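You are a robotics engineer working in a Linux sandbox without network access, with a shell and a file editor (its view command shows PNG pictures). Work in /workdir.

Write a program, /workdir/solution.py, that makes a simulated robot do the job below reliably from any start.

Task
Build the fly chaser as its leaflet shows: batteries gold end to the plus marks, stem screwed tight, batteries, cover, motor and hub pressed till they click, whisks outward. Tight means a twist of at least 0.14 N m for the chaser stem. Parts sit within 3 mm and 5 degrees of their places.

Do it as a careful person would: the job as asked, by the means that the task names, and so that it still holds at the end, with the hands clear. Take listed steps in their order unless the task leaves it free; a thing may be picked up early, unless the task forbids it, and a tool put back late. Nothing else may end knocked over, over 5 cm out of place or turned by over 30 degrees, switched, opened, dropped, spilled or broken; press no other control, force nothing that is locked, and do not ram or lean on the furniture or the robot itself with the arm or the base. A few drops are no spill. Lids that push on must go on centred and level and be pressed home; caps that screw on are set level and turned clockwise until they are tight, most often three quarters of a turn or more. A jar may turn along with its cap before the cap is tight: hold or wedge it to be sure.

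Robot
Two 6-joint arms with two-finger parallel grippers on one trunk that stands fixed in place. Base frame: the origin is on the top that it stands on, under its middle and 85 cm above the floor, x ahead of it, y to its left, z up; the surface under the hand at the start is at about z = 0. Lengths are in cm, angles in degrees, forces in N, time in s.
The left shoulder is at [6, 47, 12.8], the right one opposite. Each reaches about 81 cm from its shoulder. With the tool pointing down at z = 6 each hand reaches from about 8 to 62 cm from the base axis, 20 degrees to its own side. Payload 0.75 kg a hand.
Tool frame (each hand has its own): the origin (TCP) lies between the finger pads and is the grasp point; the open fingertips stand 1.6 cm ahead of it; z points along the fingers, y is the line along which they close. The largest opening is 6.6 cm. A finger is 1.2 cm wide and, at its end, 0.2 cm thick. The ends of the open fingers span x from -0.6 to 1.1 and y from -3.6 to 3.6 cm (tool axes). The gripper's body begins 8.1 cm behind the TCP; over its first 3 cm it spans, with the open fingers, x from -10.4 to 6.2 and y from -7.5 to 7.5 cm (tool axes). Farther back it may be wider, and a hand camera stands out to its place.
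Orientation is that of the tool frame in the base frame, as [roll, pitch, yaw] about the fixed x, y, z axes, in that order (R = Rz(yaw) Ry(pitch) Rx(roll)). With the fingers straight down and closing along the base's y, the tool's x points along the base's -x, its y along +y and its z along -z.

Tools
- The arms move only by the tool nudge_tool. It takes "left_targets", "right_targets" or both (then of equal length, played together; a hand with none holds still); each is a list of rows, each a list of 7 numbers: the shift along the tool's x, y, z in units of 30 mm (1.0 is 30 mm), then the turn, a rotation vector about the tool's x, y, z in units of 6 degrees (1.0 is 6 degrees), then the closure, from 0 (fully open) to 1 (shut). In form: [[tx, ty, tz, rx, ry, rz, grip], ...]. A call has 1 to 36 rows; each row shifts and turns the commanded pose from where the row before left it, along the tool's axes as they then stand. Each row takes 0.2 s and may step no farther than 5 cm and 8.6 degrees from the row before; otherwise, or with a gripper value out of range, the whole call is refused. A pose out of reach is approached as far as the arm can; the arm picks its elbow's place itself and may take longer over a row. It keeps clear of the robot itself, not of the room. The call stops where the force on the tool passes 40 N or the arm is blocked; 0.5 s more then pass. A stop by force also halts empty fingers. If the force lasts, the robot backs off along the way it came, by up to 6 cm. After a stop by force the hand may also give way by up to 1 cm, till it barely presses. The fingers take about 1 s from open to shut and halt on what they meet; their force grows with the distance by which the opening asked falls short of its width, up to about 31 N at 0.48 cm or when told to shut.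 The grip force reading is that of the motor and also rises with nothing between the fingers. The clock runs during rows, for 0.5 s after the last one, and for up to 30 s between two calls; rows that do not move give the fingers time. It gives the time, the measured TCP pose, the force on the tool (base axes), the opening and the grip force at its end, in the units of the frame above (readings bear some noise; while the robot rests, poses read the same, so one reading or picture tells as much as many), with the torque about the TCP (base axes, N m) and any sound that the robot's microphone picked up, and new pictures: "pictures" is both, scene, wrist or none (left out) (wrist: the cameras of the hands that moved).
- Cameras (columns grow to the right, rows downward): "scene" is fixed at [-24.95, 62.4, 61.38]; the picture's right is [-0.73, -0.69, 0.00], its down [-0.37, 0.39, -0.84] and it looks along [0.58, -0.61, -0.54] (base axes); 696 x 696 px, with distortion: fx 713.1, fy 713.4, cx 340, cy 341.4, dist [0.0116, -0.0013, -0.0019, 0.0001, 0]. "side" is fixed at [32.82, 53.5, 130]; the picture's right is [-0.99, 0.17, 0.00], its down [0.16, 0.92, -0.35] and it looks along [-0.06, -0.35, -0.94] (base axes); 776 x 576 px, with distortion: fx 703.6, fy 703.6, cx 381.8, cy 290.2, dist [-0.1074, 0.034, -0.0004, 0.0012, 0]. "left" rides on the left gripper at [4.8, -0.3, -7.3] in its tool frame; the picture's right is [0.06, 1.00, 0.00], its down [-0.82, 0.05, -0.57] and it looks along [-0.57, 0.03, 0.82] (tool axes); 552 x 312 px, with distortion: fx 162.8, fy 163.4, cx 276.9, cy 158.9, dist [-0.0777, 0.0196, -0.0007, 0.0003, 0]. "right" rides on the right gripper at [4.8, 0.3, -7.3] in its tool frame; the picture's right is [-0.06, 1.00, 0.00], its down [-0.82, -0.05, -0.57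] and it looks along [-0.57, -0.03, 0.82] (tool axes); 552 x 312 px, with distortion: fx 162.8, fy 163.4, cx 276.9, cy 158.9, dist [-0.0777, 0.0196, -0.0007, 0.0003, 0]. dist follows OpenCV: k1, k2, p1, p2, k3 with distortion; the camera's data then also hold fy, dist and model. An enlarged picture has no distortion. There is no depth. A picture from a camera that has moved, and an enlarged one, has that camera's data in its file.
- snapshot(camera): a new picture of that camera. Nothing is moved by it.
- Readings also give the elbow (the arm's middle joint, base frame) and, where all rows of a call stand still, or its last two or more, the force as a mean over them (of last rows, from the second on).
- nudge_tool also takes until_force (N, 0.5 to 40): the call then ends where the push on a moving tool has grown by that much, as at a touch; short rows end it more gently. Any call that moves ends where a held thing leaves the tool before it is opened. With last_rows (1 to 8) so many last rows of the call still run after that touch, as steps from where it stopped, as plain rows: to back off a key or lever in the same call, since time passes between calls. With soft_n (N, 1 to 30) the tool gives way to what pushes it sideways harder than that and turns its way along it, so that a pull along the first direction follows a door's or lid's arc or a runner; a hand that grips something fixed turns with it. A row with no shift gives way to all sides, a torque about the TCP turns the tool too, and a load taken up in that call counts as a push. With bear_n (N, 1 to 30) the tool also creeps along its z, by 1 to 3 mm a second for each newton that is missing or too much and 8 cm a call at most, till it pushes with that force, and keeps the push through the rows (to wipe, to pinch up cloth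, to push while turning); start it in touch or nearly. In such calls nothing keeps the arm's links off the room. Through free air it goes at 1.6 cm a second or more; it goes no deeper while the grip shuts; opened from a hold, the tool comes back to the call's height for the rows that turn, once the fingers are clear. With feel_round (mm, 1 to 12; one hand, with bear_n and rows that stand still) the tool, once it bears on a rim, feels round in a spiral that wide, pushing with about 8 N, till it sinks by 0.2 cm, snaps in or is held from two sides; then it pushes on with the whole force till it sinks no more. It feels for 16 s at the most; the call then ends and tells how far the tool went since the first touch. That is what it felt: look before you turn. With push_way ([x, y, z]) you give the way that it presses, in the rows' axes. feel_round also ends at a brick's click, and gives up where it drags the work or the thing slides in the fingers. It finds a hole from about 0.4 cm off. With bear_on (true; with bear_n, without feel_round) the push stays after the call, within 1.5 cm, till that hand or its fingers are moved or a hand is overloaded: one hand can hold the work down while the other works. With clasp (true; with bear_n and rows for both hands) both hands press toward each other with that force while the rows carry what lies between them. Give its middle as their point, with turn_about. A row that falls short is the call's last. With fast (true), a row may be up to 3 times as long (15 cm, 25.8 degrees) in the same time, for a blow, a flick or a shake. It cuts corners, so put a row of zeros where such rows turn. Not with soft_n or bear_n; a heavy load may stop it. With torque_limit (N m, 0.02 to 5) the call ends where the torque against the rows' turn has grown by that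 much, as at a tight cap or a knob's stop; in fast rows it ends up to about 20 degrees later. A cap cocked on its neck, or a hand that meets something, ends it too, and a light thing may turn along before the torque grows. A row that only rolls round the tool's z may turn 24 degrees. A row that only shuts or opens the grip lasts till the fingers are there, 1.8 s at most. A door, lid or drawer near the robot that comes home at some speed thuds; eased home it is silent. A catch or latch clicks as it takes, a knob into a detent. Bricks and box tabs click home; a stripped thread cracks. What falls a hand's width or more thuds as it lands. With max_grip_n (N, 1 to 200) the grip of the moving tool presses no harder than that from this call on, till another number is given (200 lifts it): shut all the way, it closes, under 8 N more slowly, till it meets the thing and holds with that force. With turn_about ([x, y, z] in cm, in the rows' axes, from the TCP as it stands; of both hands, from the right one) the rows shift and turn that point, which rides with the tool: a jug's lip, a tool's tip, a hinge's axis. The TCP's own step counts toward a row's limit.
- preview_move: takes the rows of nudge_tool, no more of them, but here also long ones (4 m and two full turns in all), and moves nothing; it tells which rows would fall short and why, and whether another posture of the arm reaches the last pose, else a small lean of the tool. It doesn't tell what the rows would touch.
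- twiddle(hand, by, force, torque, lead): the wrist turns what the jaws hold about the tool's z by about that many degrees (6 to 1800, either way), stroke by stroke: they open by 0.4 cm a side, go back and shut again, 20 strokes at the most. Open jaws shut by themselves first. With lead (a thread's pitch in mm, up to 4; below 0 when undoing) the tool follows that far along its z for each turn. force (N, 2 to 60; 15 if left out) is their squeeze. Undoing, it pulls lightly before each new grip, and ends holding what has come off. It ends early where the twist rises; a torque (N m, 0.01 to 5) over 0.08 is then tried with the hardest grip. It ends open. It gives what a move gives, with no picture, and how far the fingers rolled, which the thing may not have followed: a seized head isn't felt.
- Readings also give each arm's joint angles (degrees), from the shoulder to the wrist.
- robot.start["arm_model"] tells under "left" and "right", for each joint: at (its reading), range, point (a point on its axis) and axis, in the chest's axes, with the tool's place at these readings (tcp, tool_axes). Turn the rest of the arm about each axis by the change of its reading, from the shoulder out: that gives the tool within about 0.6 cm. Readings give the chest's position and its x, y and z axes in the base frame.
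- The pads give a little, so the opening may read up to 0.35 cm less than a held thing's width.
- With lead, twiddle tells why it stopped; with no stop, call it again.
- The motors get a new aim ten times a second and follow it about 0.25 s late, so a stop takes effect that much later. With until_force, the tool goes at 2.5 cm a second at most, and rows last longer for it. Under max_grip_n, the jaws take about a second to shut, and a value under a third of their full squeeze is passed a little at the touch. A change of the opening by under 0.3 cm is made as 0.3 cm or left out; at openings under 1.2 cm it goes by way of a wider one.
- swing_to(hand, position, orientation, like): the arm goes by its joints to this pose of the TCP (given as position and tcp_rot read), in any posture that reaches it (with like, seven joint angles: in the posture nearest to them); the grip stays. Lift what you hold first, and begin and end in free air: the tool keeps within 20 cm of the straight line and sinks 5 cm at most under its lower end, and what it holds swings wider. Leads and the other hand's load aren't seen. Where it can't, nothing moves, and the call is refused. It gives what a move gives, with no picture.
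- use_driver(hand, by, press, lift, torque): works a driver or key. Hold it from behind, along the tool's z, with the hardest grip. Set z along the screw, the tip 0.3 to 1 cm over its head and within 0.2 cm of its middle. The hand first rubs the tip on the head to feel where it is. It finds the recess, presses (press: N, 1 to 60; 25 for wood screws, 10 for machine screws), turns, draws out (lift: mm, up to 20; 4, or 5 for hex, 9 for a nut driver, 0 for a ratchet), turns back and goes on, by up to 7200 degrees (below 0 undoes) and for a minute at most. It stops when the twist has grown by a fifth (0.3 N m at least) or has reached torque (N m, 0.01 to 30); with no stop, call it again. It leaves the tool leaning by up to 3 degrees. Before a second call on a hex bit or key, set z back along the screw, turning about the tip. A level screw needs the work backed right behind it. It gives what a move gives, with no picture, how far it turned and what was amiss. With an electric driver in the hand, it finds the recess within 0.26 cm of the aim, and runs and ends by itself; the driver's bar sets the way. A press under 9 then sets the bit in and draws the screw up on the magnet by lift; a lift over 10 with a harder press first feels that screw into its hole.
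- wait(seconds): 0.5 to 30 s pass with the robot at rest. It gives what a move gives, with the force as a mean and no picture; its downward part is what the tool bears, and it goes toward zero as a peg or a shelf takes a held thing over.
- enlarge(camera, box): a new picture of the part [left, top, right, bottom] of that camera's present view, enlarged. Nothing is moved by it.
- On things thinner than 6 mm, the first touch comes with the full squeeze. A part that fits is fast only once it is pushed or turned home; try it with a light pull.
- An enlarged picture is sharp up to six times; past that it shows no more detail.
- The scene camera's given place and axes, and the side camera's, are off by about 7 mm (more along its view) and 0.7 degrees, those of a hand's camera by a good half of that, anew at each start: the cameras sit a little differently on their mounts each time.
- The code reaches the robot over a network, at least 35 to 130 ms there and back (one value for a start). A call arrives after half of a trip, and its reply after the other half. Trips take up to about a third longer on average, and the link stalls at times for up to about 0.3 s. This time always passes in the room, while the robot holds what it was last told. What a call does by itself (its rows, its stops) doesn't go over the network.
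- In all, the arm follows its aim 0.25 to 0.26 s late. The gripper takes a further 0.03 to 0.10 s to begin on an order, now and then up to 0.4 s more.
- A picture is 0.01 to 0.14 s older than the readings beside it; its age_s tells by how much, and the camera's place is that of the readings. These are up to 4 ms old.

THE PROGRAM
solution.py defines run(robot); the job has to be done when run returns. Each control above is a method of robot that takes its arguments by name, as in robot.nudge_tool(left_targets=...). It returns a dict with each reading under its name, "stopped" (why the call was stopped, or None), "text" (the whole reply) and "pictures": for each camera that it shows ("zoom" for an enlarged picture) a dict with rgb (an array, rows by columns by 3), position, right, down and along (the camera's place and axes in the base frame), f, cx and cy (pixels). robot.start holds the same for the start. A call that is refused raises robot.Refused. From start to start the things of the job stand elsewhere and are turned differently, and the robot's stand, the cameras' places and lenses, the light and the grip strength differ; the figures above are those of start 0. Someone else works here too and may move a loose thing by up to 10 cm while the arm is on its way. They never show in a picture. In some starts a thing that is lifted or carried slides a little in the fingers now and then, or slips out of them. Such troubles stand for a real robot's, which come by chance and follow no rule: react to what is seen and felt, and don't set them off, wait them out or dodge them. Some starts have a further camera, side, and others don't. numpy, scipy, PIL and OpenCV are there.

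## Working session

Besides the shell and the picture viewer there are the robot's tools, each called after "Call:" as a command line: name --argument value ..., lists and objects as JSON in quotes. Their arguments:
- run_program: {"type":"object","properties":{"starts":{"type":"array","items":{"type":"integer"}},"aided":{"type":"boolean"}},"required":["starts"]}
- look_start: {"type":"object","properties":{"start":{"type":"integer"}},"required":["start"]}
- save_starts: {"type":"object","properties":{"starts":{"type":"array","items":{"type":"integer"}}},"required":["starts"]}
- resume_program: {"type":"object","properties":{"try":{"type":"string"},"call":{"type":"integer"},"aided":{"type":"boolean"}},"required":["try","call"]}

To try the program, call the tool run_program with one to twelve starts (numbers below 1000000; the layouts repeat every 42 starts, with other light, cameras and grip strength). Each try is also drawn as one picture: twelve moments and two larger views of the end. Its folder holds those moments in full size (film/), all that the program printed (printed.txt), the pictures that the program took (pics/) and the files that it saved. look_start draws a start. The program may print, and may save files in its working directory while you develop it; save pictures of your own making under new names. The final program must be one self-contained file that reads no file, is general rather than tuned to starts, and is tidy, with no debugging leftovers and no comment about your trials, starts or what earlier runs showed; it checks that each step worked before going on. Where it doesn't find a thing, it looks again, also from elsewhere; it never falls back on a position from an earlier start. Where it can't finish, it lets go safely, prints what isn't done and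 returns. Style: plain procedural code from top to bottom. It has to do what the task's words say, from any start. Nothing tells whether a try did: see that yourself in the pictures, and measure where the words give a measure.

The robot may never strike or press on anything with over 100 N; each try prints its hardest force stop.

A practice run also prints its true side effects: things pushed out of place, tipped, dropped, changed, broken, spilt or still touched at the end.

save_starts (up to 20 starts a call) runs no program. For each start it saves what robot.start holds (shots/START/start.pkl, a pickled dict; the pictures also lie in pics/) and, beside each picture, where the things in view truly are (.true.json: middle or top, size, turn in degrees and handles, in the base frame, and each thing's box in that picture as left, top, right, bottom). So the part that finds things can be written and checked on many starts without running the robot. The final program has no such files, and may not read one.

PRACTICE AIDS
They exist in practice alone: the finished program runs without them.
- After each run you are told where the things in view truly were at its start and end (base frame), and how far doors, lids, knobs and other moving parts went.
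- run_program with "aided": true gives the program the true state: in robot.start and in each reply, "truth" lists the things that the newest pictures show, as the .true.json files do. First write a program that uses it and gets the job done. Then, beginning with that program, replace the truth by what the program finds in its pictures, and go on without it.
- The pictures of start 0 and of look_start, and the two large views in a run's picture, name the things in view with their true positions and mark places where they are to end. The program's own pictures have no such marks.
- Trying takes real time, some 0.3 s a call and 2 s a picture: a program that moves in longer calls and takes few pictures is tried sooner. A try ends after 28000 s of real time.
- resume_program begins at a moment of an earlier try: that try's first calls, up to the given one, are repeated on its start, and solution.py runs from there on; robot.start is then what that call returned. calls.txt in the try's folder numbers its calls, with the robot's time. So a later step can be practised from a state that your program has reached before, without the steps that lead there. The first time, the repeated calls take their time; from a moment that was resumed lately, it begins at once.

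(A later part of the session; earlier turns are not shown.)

View /tmp/m.png

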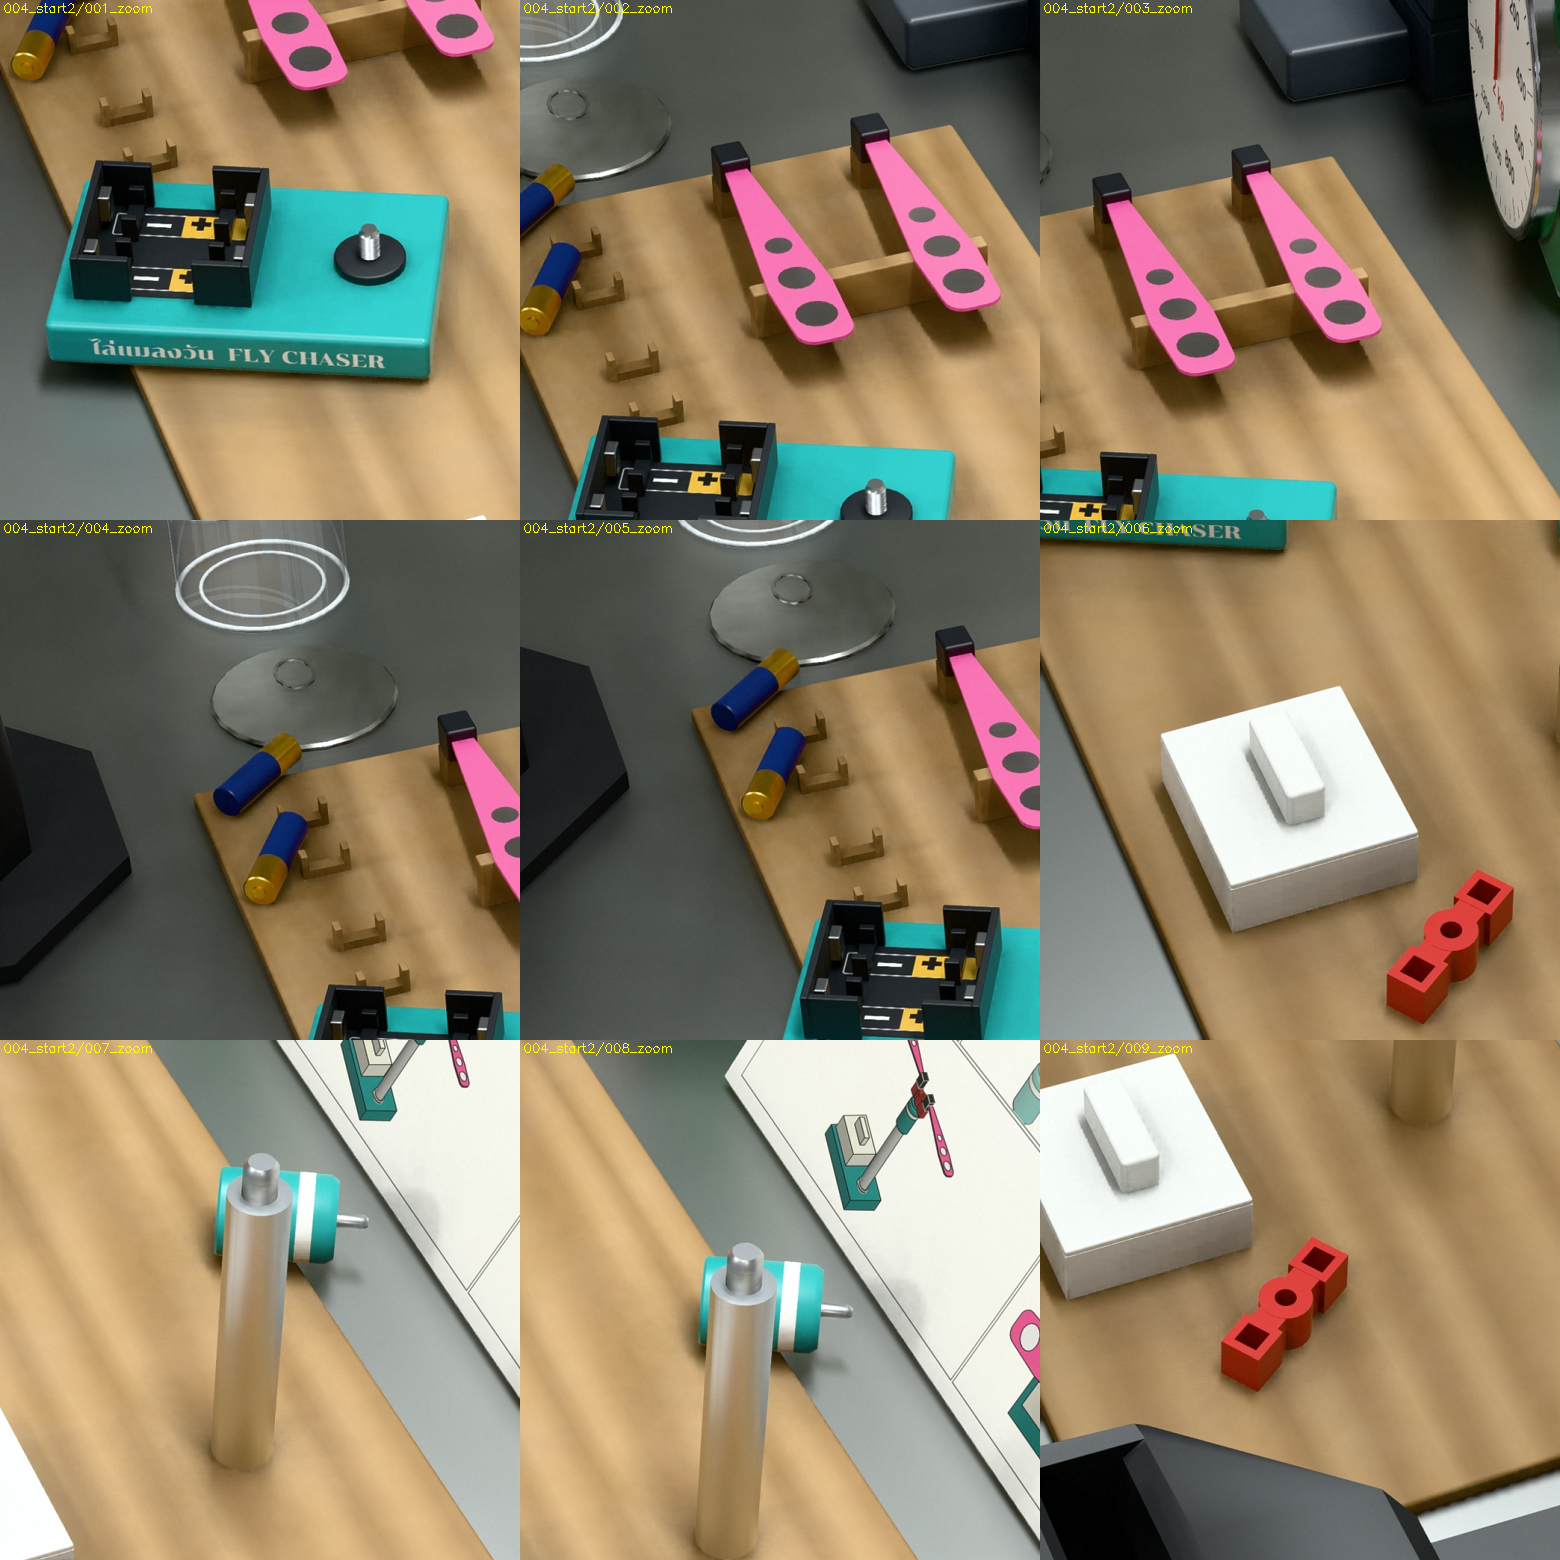

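View /tmp/m2.png

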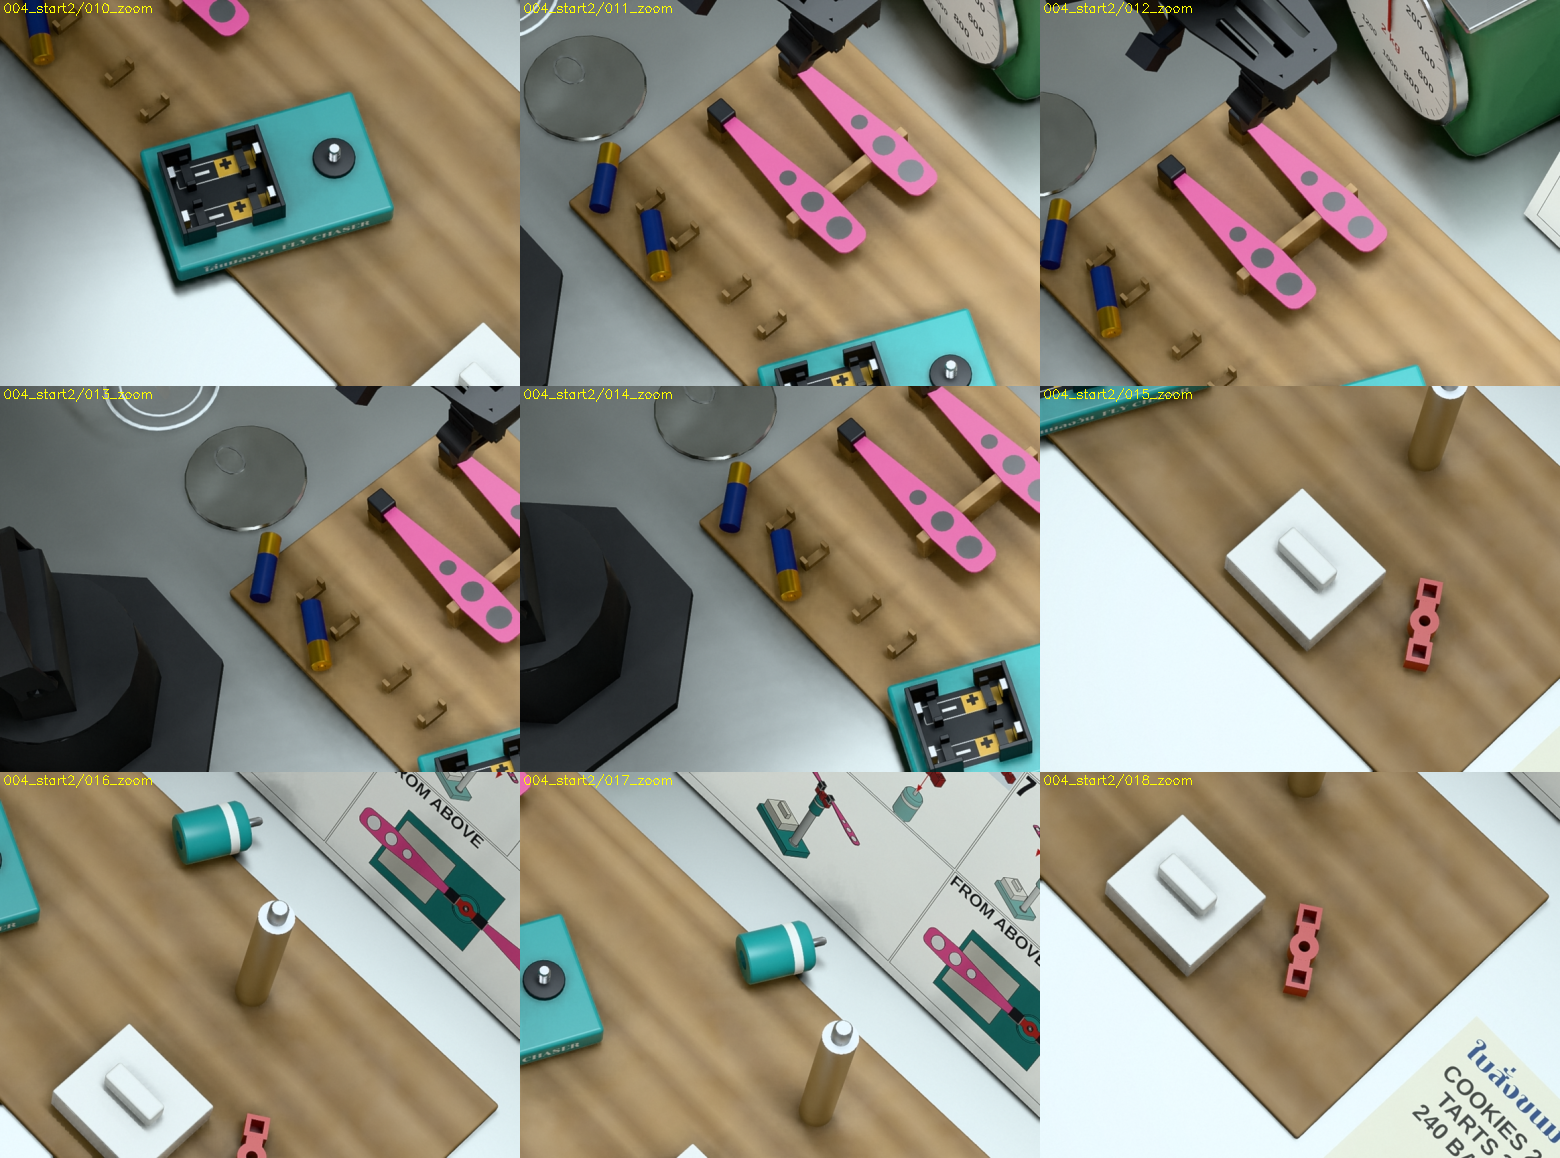

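```bash
cd /workdir; cat > solution.py <<'E'
import numpy as np, cv2, pickle, os, sys
def proj(p,P):
    d=np.array(P)-p['position']
    z=d@p['along']
    return np.array([p['cx']+p['f']*(d@p['right'])/z,p['cy']+p['f']*(d@p['down'])/z]),z
def run(robot):
    s=robot.start
    print(os.getcwd(),os.listdir('.'),sys.version,os.cpu_count())
    print(dir(robot))
    p=s['pictures']['scene']
    for y in (-14,0,14):
      for z in (6,20):
        u,d=proj(p,[58+(z-13)*0.7,5+y,z])
        h=75
        r=robot.enlarge(camera='scene',box=[int(u[0]-h),int(u[1]-h),int(u[0]+h),int(u[1]+h)])
    u,d=proj(p,[58,5,13])
    h=170
    r=robot.enlarge(camera='scene',box=[int(u[0]-h),int(u[1]-h),int(u[0]+h),int(u[1]+h)])
    r=robot.enlarge(camera='left',box=[200,100,292,152])
    print(r)
    r=robot.enlarge(camera='left',box=[200,100,292,192])
    print(r['pictures']['zoom']['rgb'].shape,r['text'])
    r=robot.enlarge(camera='left',box=[0,0,552,312])
    print(r['pictures']['zoom']['rgb'].shape,r['text'])
E
```

```text
(no output)
```

Call:
run_program --starts '[22]'

```text
start 22: the program ran to its end; ended at 1 s after 10 calls; force stops 0; side effects: none; picture: runs/005_start22/film.png
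truly, at the start (base frame, cm): fly chaser base middle [34.1, 20.8, 2.9], turned -6.0 degrees; pink fly whisk middle [31.5, 41.1, 1.9], turned -78.0 degrees; pink fly whisk middle [38.7, 37.3, 2.4], turned -90.0 degrees; chaser battery middle [16.9, 35.8, 0.7], turned -58.0 degrees; chaser battery middle [24.7, 32.0, 1.9], turned -90.0 degrees; battery cover middle [30.0, 1.5, 2.8], turned 33.0 degrees; chaser stem middle [37.7, 1.0, 7.5], turned 90.0 degrees; motor head middle [40.0, 9.0, 2.5], turned 126.0 degrees; red rotor hub middle [29.3, -13.4, 1.6], turned -113.0 degrees; impulse bag sealer film dial middle [49.9, -49.5, 5.6], turned to 0.0 degrees (shut 0.0, open 90.0); wafer rolls bag middle [31.9, -38.9, 1.3]; impulse bag sealer press arm middle [55.0, -31.4, 13.2], turned to -24.0 degrees (shut -24.0, open 0.0); impulse bag sealer middle [50.0, -35.0, 4.3], turned -90.0 degrees; ribbon reel middle [47.0, -65.0, 1.1], turned 90.0 degrees; label printer print button middle [51.0, 54.5, 7.8], slid to -0.0 (shut 0.0, open 0.2); cookie can lid middle [26.5, 53.5, 0.2], turned 90.0 degrees
truly, at the end (base frame, cm): fly chaser base middle [34.1, 20.8, 2.9], turned -6.0 degrees; pink fly whisk middle [31.5, 41.1, 1.9], turned -78.0 degrees; pink fly whisk middle [38.7, 37.3, 2.4], turned -90.0 degrees; chaser battery middle [16.9, 35.8, 0.7], turned -58.0 degrees; chaser battery middle [24.7, 32.0, 1.9], turned -90.0 degrees; battery cover middle [30.0, 1.5, 2.8], turned 33.0 degrees; chaser stem middle [37.7, 1.0, 7.5], turned 90.0 degrees; motor head middle [40.0, 9.0, 2.5], turned 126.0 degrees; red rotor hub middle [29.3, -13.4, 1.6], turned -113.0 degrees; impulse bag sealer film dial middle [49.9, -49.5, 5.6], turned to 0.0 degrees (shut 0.0, open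 90.0); wafer rolls bag middle [31.9, -38.9, 1.3]; impulse bag sealer press arm middle [55.0, -31.4, 13.2], turned to -24.0 degrees (shut -24.0, open 0.0); impulse bag sealer middle [50.0, -35.0, 4.3], turned -90.0 degrees; ribbon reel middle [47.0, -65.0, 1.1], turned 90.0 degrees; label printer print button middle [51.0, 54.5, 7.8], slid to -0.0 (shut 0.0, open 0.2); cookie can lid middle [26.5, 53.5, 0.2], turned 90.0 degrees
truly, parts that move: impulse bag sealer film dial turns from 0 (shut) to 90 (open) degrees: 0 at the start, 0 to 0 on the way, 0 at the end; impulse bag sealer press arm turns from -24 (shut) to 0 (open) degrees: -24 at the start, -24 to -24 on the way, -24 at the end; label printer print button slides from 0 (shut) to 2 (open) mm: -0 at the start, -0 to -0 on the way, -0 at the end
/workdir/runs/005_start22 ['.link', 'solution.py', 'printed.txt', 'pics'] 3.13.15 (main, Aug  5 2026, 12:25:43) [GCC 15.3.0] 2
['Refused', '__class__', '__delattr__', '__dict__', '__dir__', '__doc__', '__eq__', '__firstlineno__', '__format__', '__ge__', '__getattr__', '__getattribute__', '__getstate__', '__gt__', '__hash__', '__init__', '__init_subclass__', '__le__', '__lt__', '__module__', '__ne__', '__new__', '__reduce__', '__reduce_ex__', '__repr__', '__setattr__', '__sizeof__', '__static_attributes__', '__str__', '__subclasshook__', '__weakref__', '_answer', '_n', 'start']
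{'stopped': None, 'text': '5.86 times; it has an f, cx and cy of its own', '5.86 times; it has an f, cx and cy of its own': '', 'pictures': {'zoom': {'position': array([28.83, 46.87, 36.1 ]), 'right': array([-0.0515,  0.9987,  0.0037]), 'down': array([0.8299, 0.0408, 0.5564]), 'along': array([ 0.5554,  0.0317, -0.8309]), 'f': 953.3, 'cx': 462.4, 'cy': 353.4, 'age_s': 0.029, 'rgb': array([[[232, 234, 226],
        [234, 233, 229],
        [233, 232, 228],
        ...,
        [205, 205, 187],
        [203, 204, 184],
        [202, 202, 183]],

       [[234, 233, 227],
        [235, 233, 229],
        [234, 233, 228],
        ...,
        [205, 204, 187],
        [203, 202, 184],
        [201, 201, 183]],

       [[236, 236, 230],
        [234, 232, 227],
        [233, 231, 227],
        ...,
        [207, 207, 188],
        [205, 204, 186],
        [204, 205, 186]],

       ...,

       [[  5,   4,   1],
        [  3,   2,   0],
        [  2,   1,   0],
        ...,
        [ 20,  23,  15],
        [ 18,  19,  14],
        [ 20,  21,  16]],

       [[  5,   4,   1],
        [  4,   3,   0],
        [  3,   1,   0],
        ...,
        [ 18,  20,  14],
        [ 19,  20,  14],
        [ 18,  20,  14]],

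       [[  4,   4,   2],
        [  4,   3,   0],
        [  5,   3,   2],
        ...,
        [ 18,  20,  12],
        [ 19,  20,  13],
        [ 20,  22,  14]]], shape=(315, 552, 3), dtype=uint8)}}}
(315, 552, 3) 3.35 times; it has an f, cx and cy of its own
(315, 552, 3) 0.95 times; it has an f, cx and cy of its own
```

```bash
cd /workdir; cat > /tmp/a.py <<'E'
import cv2,json,numpy as np
# rectify leaflet from zooms
out=np.zeros((1150,1700,3),np.uint8)
import glob
fs=sorted(glob.glob('runs/005_start22/pics/00[1-7]_zoom.png'))
fs=[fs[-1]]+fs[:-1]
u,v=np.meshgrid(np.arange(1700),np.arange(1150))
a=np.radians(35)
P=np.array([58,5,13.3])+((850-u)/34)[...,None]*np.array([0,1,0])+((575-v)/30)[...,None]*np.array([np.sin(a),0,np.cos(a)])
for f in fs:
    j=json.load(open(f[:-3]+'json')); im=cv2.imread(f)
    d=P-np.array(j['position']); z=d@np.array(j['along'])
    x=j['cx']+j['f']*(d@np.array(j['right']))/z; y=j['cy']+j['f']*(d@np.array(j['down']))/z
    w=cv2.remap(im,x.astype('f4'),y.astype('f4'),cv2.INTER_CUBIC)
    m=(x>2)&(y>2)&(x<im.shape[1]-3)&(y<im.shape[0]-3)
    out[m]=w[m]
cv2.imwrite('/tmp/m.png',out)
E
python3 /tmp/a.py
```

```text
(no output)
```

View /tmp/m.png

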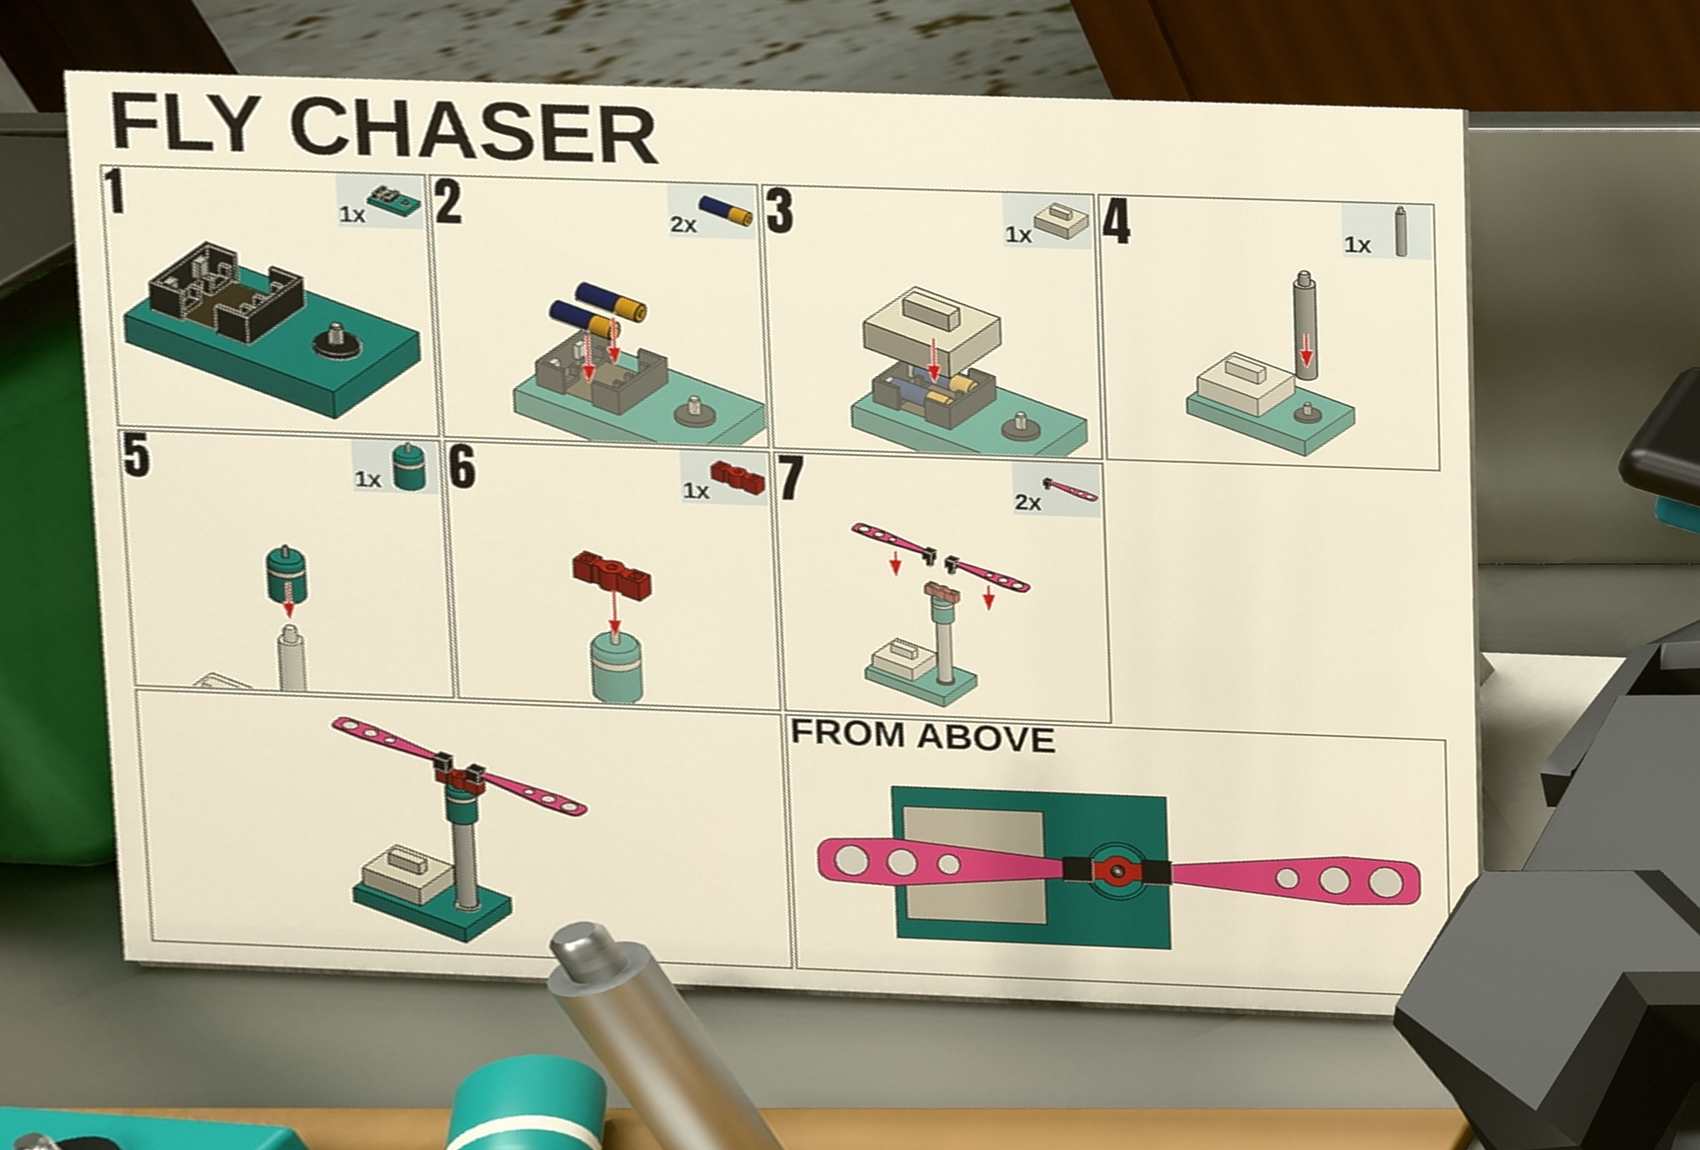

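```bash
cd /workdir; cat > solution.py <<'E'
import numpy as np, time
def run(robot):
    t0=time.time()
    def show(tag,r,h='left'):
        print(tag,r['t'],r[h+'_position'],r[h+'_tcp_rot'],r[h+'_force'],r[h+'_joint angles'],r[h+'_opening'],r[h+'_grip_force'],r['stopped'],round(time.time()-t0,1))
    show('start',robot.start)
    def n(rows,**k): return robot.nudge_tool(left_targets=rows,pictures='none',**k)
    r=n([[0]*7]); print(r['text']); print({k:v for k,v in r.items() if k!='text'})
    for i in range(2): show('zero',n([[0]*7]))
    for i in range(14): show('y+0.5mm',n([[0,.5/30,0,0,0,0,0]]))
    for i in range(14): show('y-0.5mm',n([[0,-.5/30,0,0,0,0,0]]))
    for i in range(2): show('y-30mm',n([[0,-1,0,0,0,0,0]]))
    show('wait',robot.wait(seconds=2))
    for i in range(2): show('y+30mm',n([[0,1,0,0,0,0,0]]))
    for i in range(2): show('z+30mm',n([[0,0,1,0,0,0,0]]))
    for i in range(2): show('z-30mm',n([[0,0,-1,0,0,0,0]]))
    for i in range(10): show('z+1mm',n([[0,0,1/30,0,0,0,0]]))
    for i in range(10): show('x+1mm',n([[1/30,0,0,0,0,0,0]]))
    for g in (.25,.5,.75,.9,1,0): show('grip',n([[0,0,0,0,0,0,g]]))
    show('long',n([[0,.1,0,0,0,0,0]]*18+[[0,-.1,0,0,0,0,0]]*18))
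    r=robot.snapshot(camera='left'); print(r['text'],time.time()-t0)
    r=robot.enlarge(camera='left',box=[200,100,292,152]); print(r['text'],time.time()-t0)
    r=robot.enlarge(camera='scene',box=[200,100,320,220]); print(r['text'],time.time()-t0)
    r=robot.preview_move(left_targets=[[0,-10,0,0,0,0,0]]); print(r)
E
```

```text
(no output)
```

Call:
run_program --starts '[2]' --aided true

```text
start 2: the program ran to its end; ended at 64 s after 71 calls; force stops 0; side effects: none; picture: runs/006_start2/film.png
truly, at the start (base frame, cm): fly chaser base middle [25.8, 20.7, 2.9], turned -24.0 degrees; pink fly whisk middle [31.5, 37.4, 2.4], turned -89.0 degrees; pink fly whisk middle [38.0, 37.5, 2.4], turned -89.0 degrees; chaser battery middle [22.8, 46.2, 1.5], turned 43.0 degrees; chaser battery middle [22.0, 39.7, 1.5], turned -120.0 degrees; battery cover middle [26.2, 0.4, 2.8], turned -89.0 degrees; chaser stem middle [37.7, 1.2, 7.5], turned 91.0 degrees; motor head middle [43.6, 10.3, 2.4], turned -117.0 degrees; red rotor hub middle [29.4, -7.0, 1.6], turned 36.0 degrees; impulse bag sealer film dial middle [49.9, -49.5, 5.6], turned to 0.0 degrees (shut 0.0, open 90.0); wafer rolls bag middle [31.9, -38.9, 1.3]; impulse bag sealer press arm middle [55.0, -31.4, 13.2], turned to -24.0 degrees (shut -24.0, open 0.0); impulse bag sealer middle [50.0, -35.0, 4.3], turned -90.0 degrees; ribbon reel middle [47.0, -65.0, 1.1], turned 90.0 degrees; market dial scale pan middle [56.8, 38.8, 20.3], slid to 0.0 (shut 0.0, open 1.6); cookie can lid middle [26.5, 53.5, 0.2], turned 90.0 degrees
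truly, at the end (base frame, cm): fly chaser base middle [25.8, 20.7, 2.9], turned -24.0 degrees; pink fly whisk middle [31.5, 37.4, 2.4], turned -89.0 degrees; pink fly whisk middle [38.0, 37.5, 2.4], turned -89.0 degrees; chaser battery middle [22.8, 46.2, 1.5], turned 43.0 degrees; chaser battery middle [22.0, 39.7, 1.5], turned -120.0 degrees; battery cover middle [26.2, 0.4, 2.8], turned -89.0 degrees; chaser stem middle [37.7, 1.2, 7.5], turned 91.0 degrees; motor head middle [43.6, 10.3, 2.4], turned -117.0 degrees; red rotor hub middle [29.4, -7.0, 1.6], turned 36.0 degrees; impulse bag sealer film dial middle [49.9, -49.5, 5.6], turned to 0.0 degrees (shut 0.0, open 90.0); wafer rolls bag middle [31.9, -38.9, 1.3]; impulse bag sealer press arm middle [55.0, -31.4, 13.2], turned to -24.0 degrees (shut -24.0, open 0.0); impulse bag sealer middle [50.0, -35.0, 4.3], turned -90.0 degrees; ribbon reel middle [47.0, -65.0, 1.1], turned 90.0 degrees; market dial scale pan middle [56.8, 38.8, 20.3], slid to 0.0 (shut 0.0, open 1.6); cookie can lid middle [26.5, 53.5, 0.2], turned 90.0 degrees
truly, parts that move: impulse bag sealer film dial turns from 0 (shut) to 90 (open) degrees: 0 at the start, 0 to 0 on the way, 0 at the end; impulse bag sealer press arm turns from -24 (shut) to 0 (open) degrees: -24 at the start, -24 to -24 on the way, -24 at the end; market dial scale pan slides from 0 (shut) to 16 (open) mm: 0 at the start, 0 to 0 on the way, 0 at the end
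as an f, cx and cy of its own 52.70393514633179
{'stopped': None, 'text': 'every row is in reach', 'every row is in reach': '', 'truth': [{'name': 'fly chaser base', 'centre': [25.8, 20.7, 2.9], 'size': [14.6, 9.0, 4.2], 'yaw': -24.0, 'tilt': 0, 'foot_top_z': [0.8, 5.1]}, {'name': 'pink fly whisk', 'centre': [31.5, 37.4, 2.4], 'size': [14.7, 2.8, 2.8], 'yaw': -89.0, 'tilt': 0, 'foot_top_z': [1.0, 3.8]}, {'name': 'pink fly whisk', 'centre': [38.0, 37.5, 2.4], 'size': [14.7, 2.8, 2.8], 'yaw': -89.0, 'tilt': 0, 'foot_top_z': [1.0, 3.8]}, {'name': 'chaser battery', 'centre': [22.8, 46.2, 1.5], 'size': [5.0, 1.4, 1.5], 'yaw': 43.0, 'tilt': 11, 'foot_top_z': [0.7, 2.4]}, {'name': 'chaser battery', 'centre': [22.0, 39.7, 1.5], 'size': [5.0, 1.4, 1.5], 'yaw': -120.0, 'tilt': 11, 'foot_top_z': [0.7, 2.4]}, {'name': 'battery cover', 'centre': [26.2, 0.4, 2.8], 'size': [7.5, 6.7, 3.9], 'yaw': -89.0, 'tilt': 0, 'foot_top_z': [0.8, 4.7]}, {'name': 'chaser stem', 'centre': [37.7, 1.2, 7.5], 'size': [2.2, 2.2, 13.4], 'yaw': 91.0, 'tilt': 0, 'foot_top_z': [0.8, 14.2]}, {'name': 'motor head', 'centre': [43.6, 10.3, 2.4], 'size': [3.4, 3.4, 5.7], 'yaw': -117.0, 'tilt': 90, 'foot_top_z': [0.4, 4.5]}, {'name': 'red rotor hub', 'centre': [29.4, -7.0, 1.6], 'size': [5.4, 1.8, 1.6], 'yaw': 36.0, 'tilt': 0, 'foot_top_z': [0.8, 2.4]}, {'name': 'impulse bag sealer film dial', 'centre': [49.9, -49.5, 5.6], 'handles': [[49.4, -49.5, 5.6]], 'moves': 'turns', 'axis': [1.0, 0.0, 0.0], 'pivot': [51.0, -49.5, 5.6], 'now': 0.0, 'shut_open': [0.0, 90.0]}, {'name': 'wafer rolls bag', 'centre': [31.9, -38.9, 1.3], 'corners': [[24.1, -33.5, 1.3], [24.1, -44.4, 1.6], [39.7, -44.4, 1.9], [39.7, -33.5, 1.7]], 'top_z': 2.8}, {'name': 'impulse bag sealer press arm', 'centre': [55.0, -31.4, 13.2], 'handles': [[55.0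, -24.3, 18.1]], 'moves': 'turns', 'axis': [-1.0, 0.0, 0.0], 'pivot': [55.0, -48.5, 6.0], 'now': -24.0, 'shut_open': [-24.0, 0.0]}, {'name': 'impulse bag sealer', 'centre': [50.0, -35.0, 4.3], 'size': [34.0, 18.0, 8.5], 'yaw': -90.0, 'tilt': 0, 'foot_top_z': [0.0, 8.5]}, {'name': 'ribbon reel', 'centre': [47.0, -65.0, 1.1], 'size': [7.2, 6.8, 2.2], 'yaw': 90.0, 'tilt': 0, 'foot_top_z': [0.0, 2.2]}, {'name': 'market dial scale pan', 'centre': [56.8, 38.8, 20.3], 'moves': 'slides', 'axis': [0.0, 0.0, -1.0], 'now': 0.0, 'shut_open': [0.0, 1.6]}, {'name': 'cookie can lid', 'centre': [26.5, 53.5, 0.2], 'size': [8.7, 8.7, 0.4], 'yaw': 90.0, 'tilt': 0, 'foot_top_z': [0.0, 0.4]}], 'pictures': {}}
```

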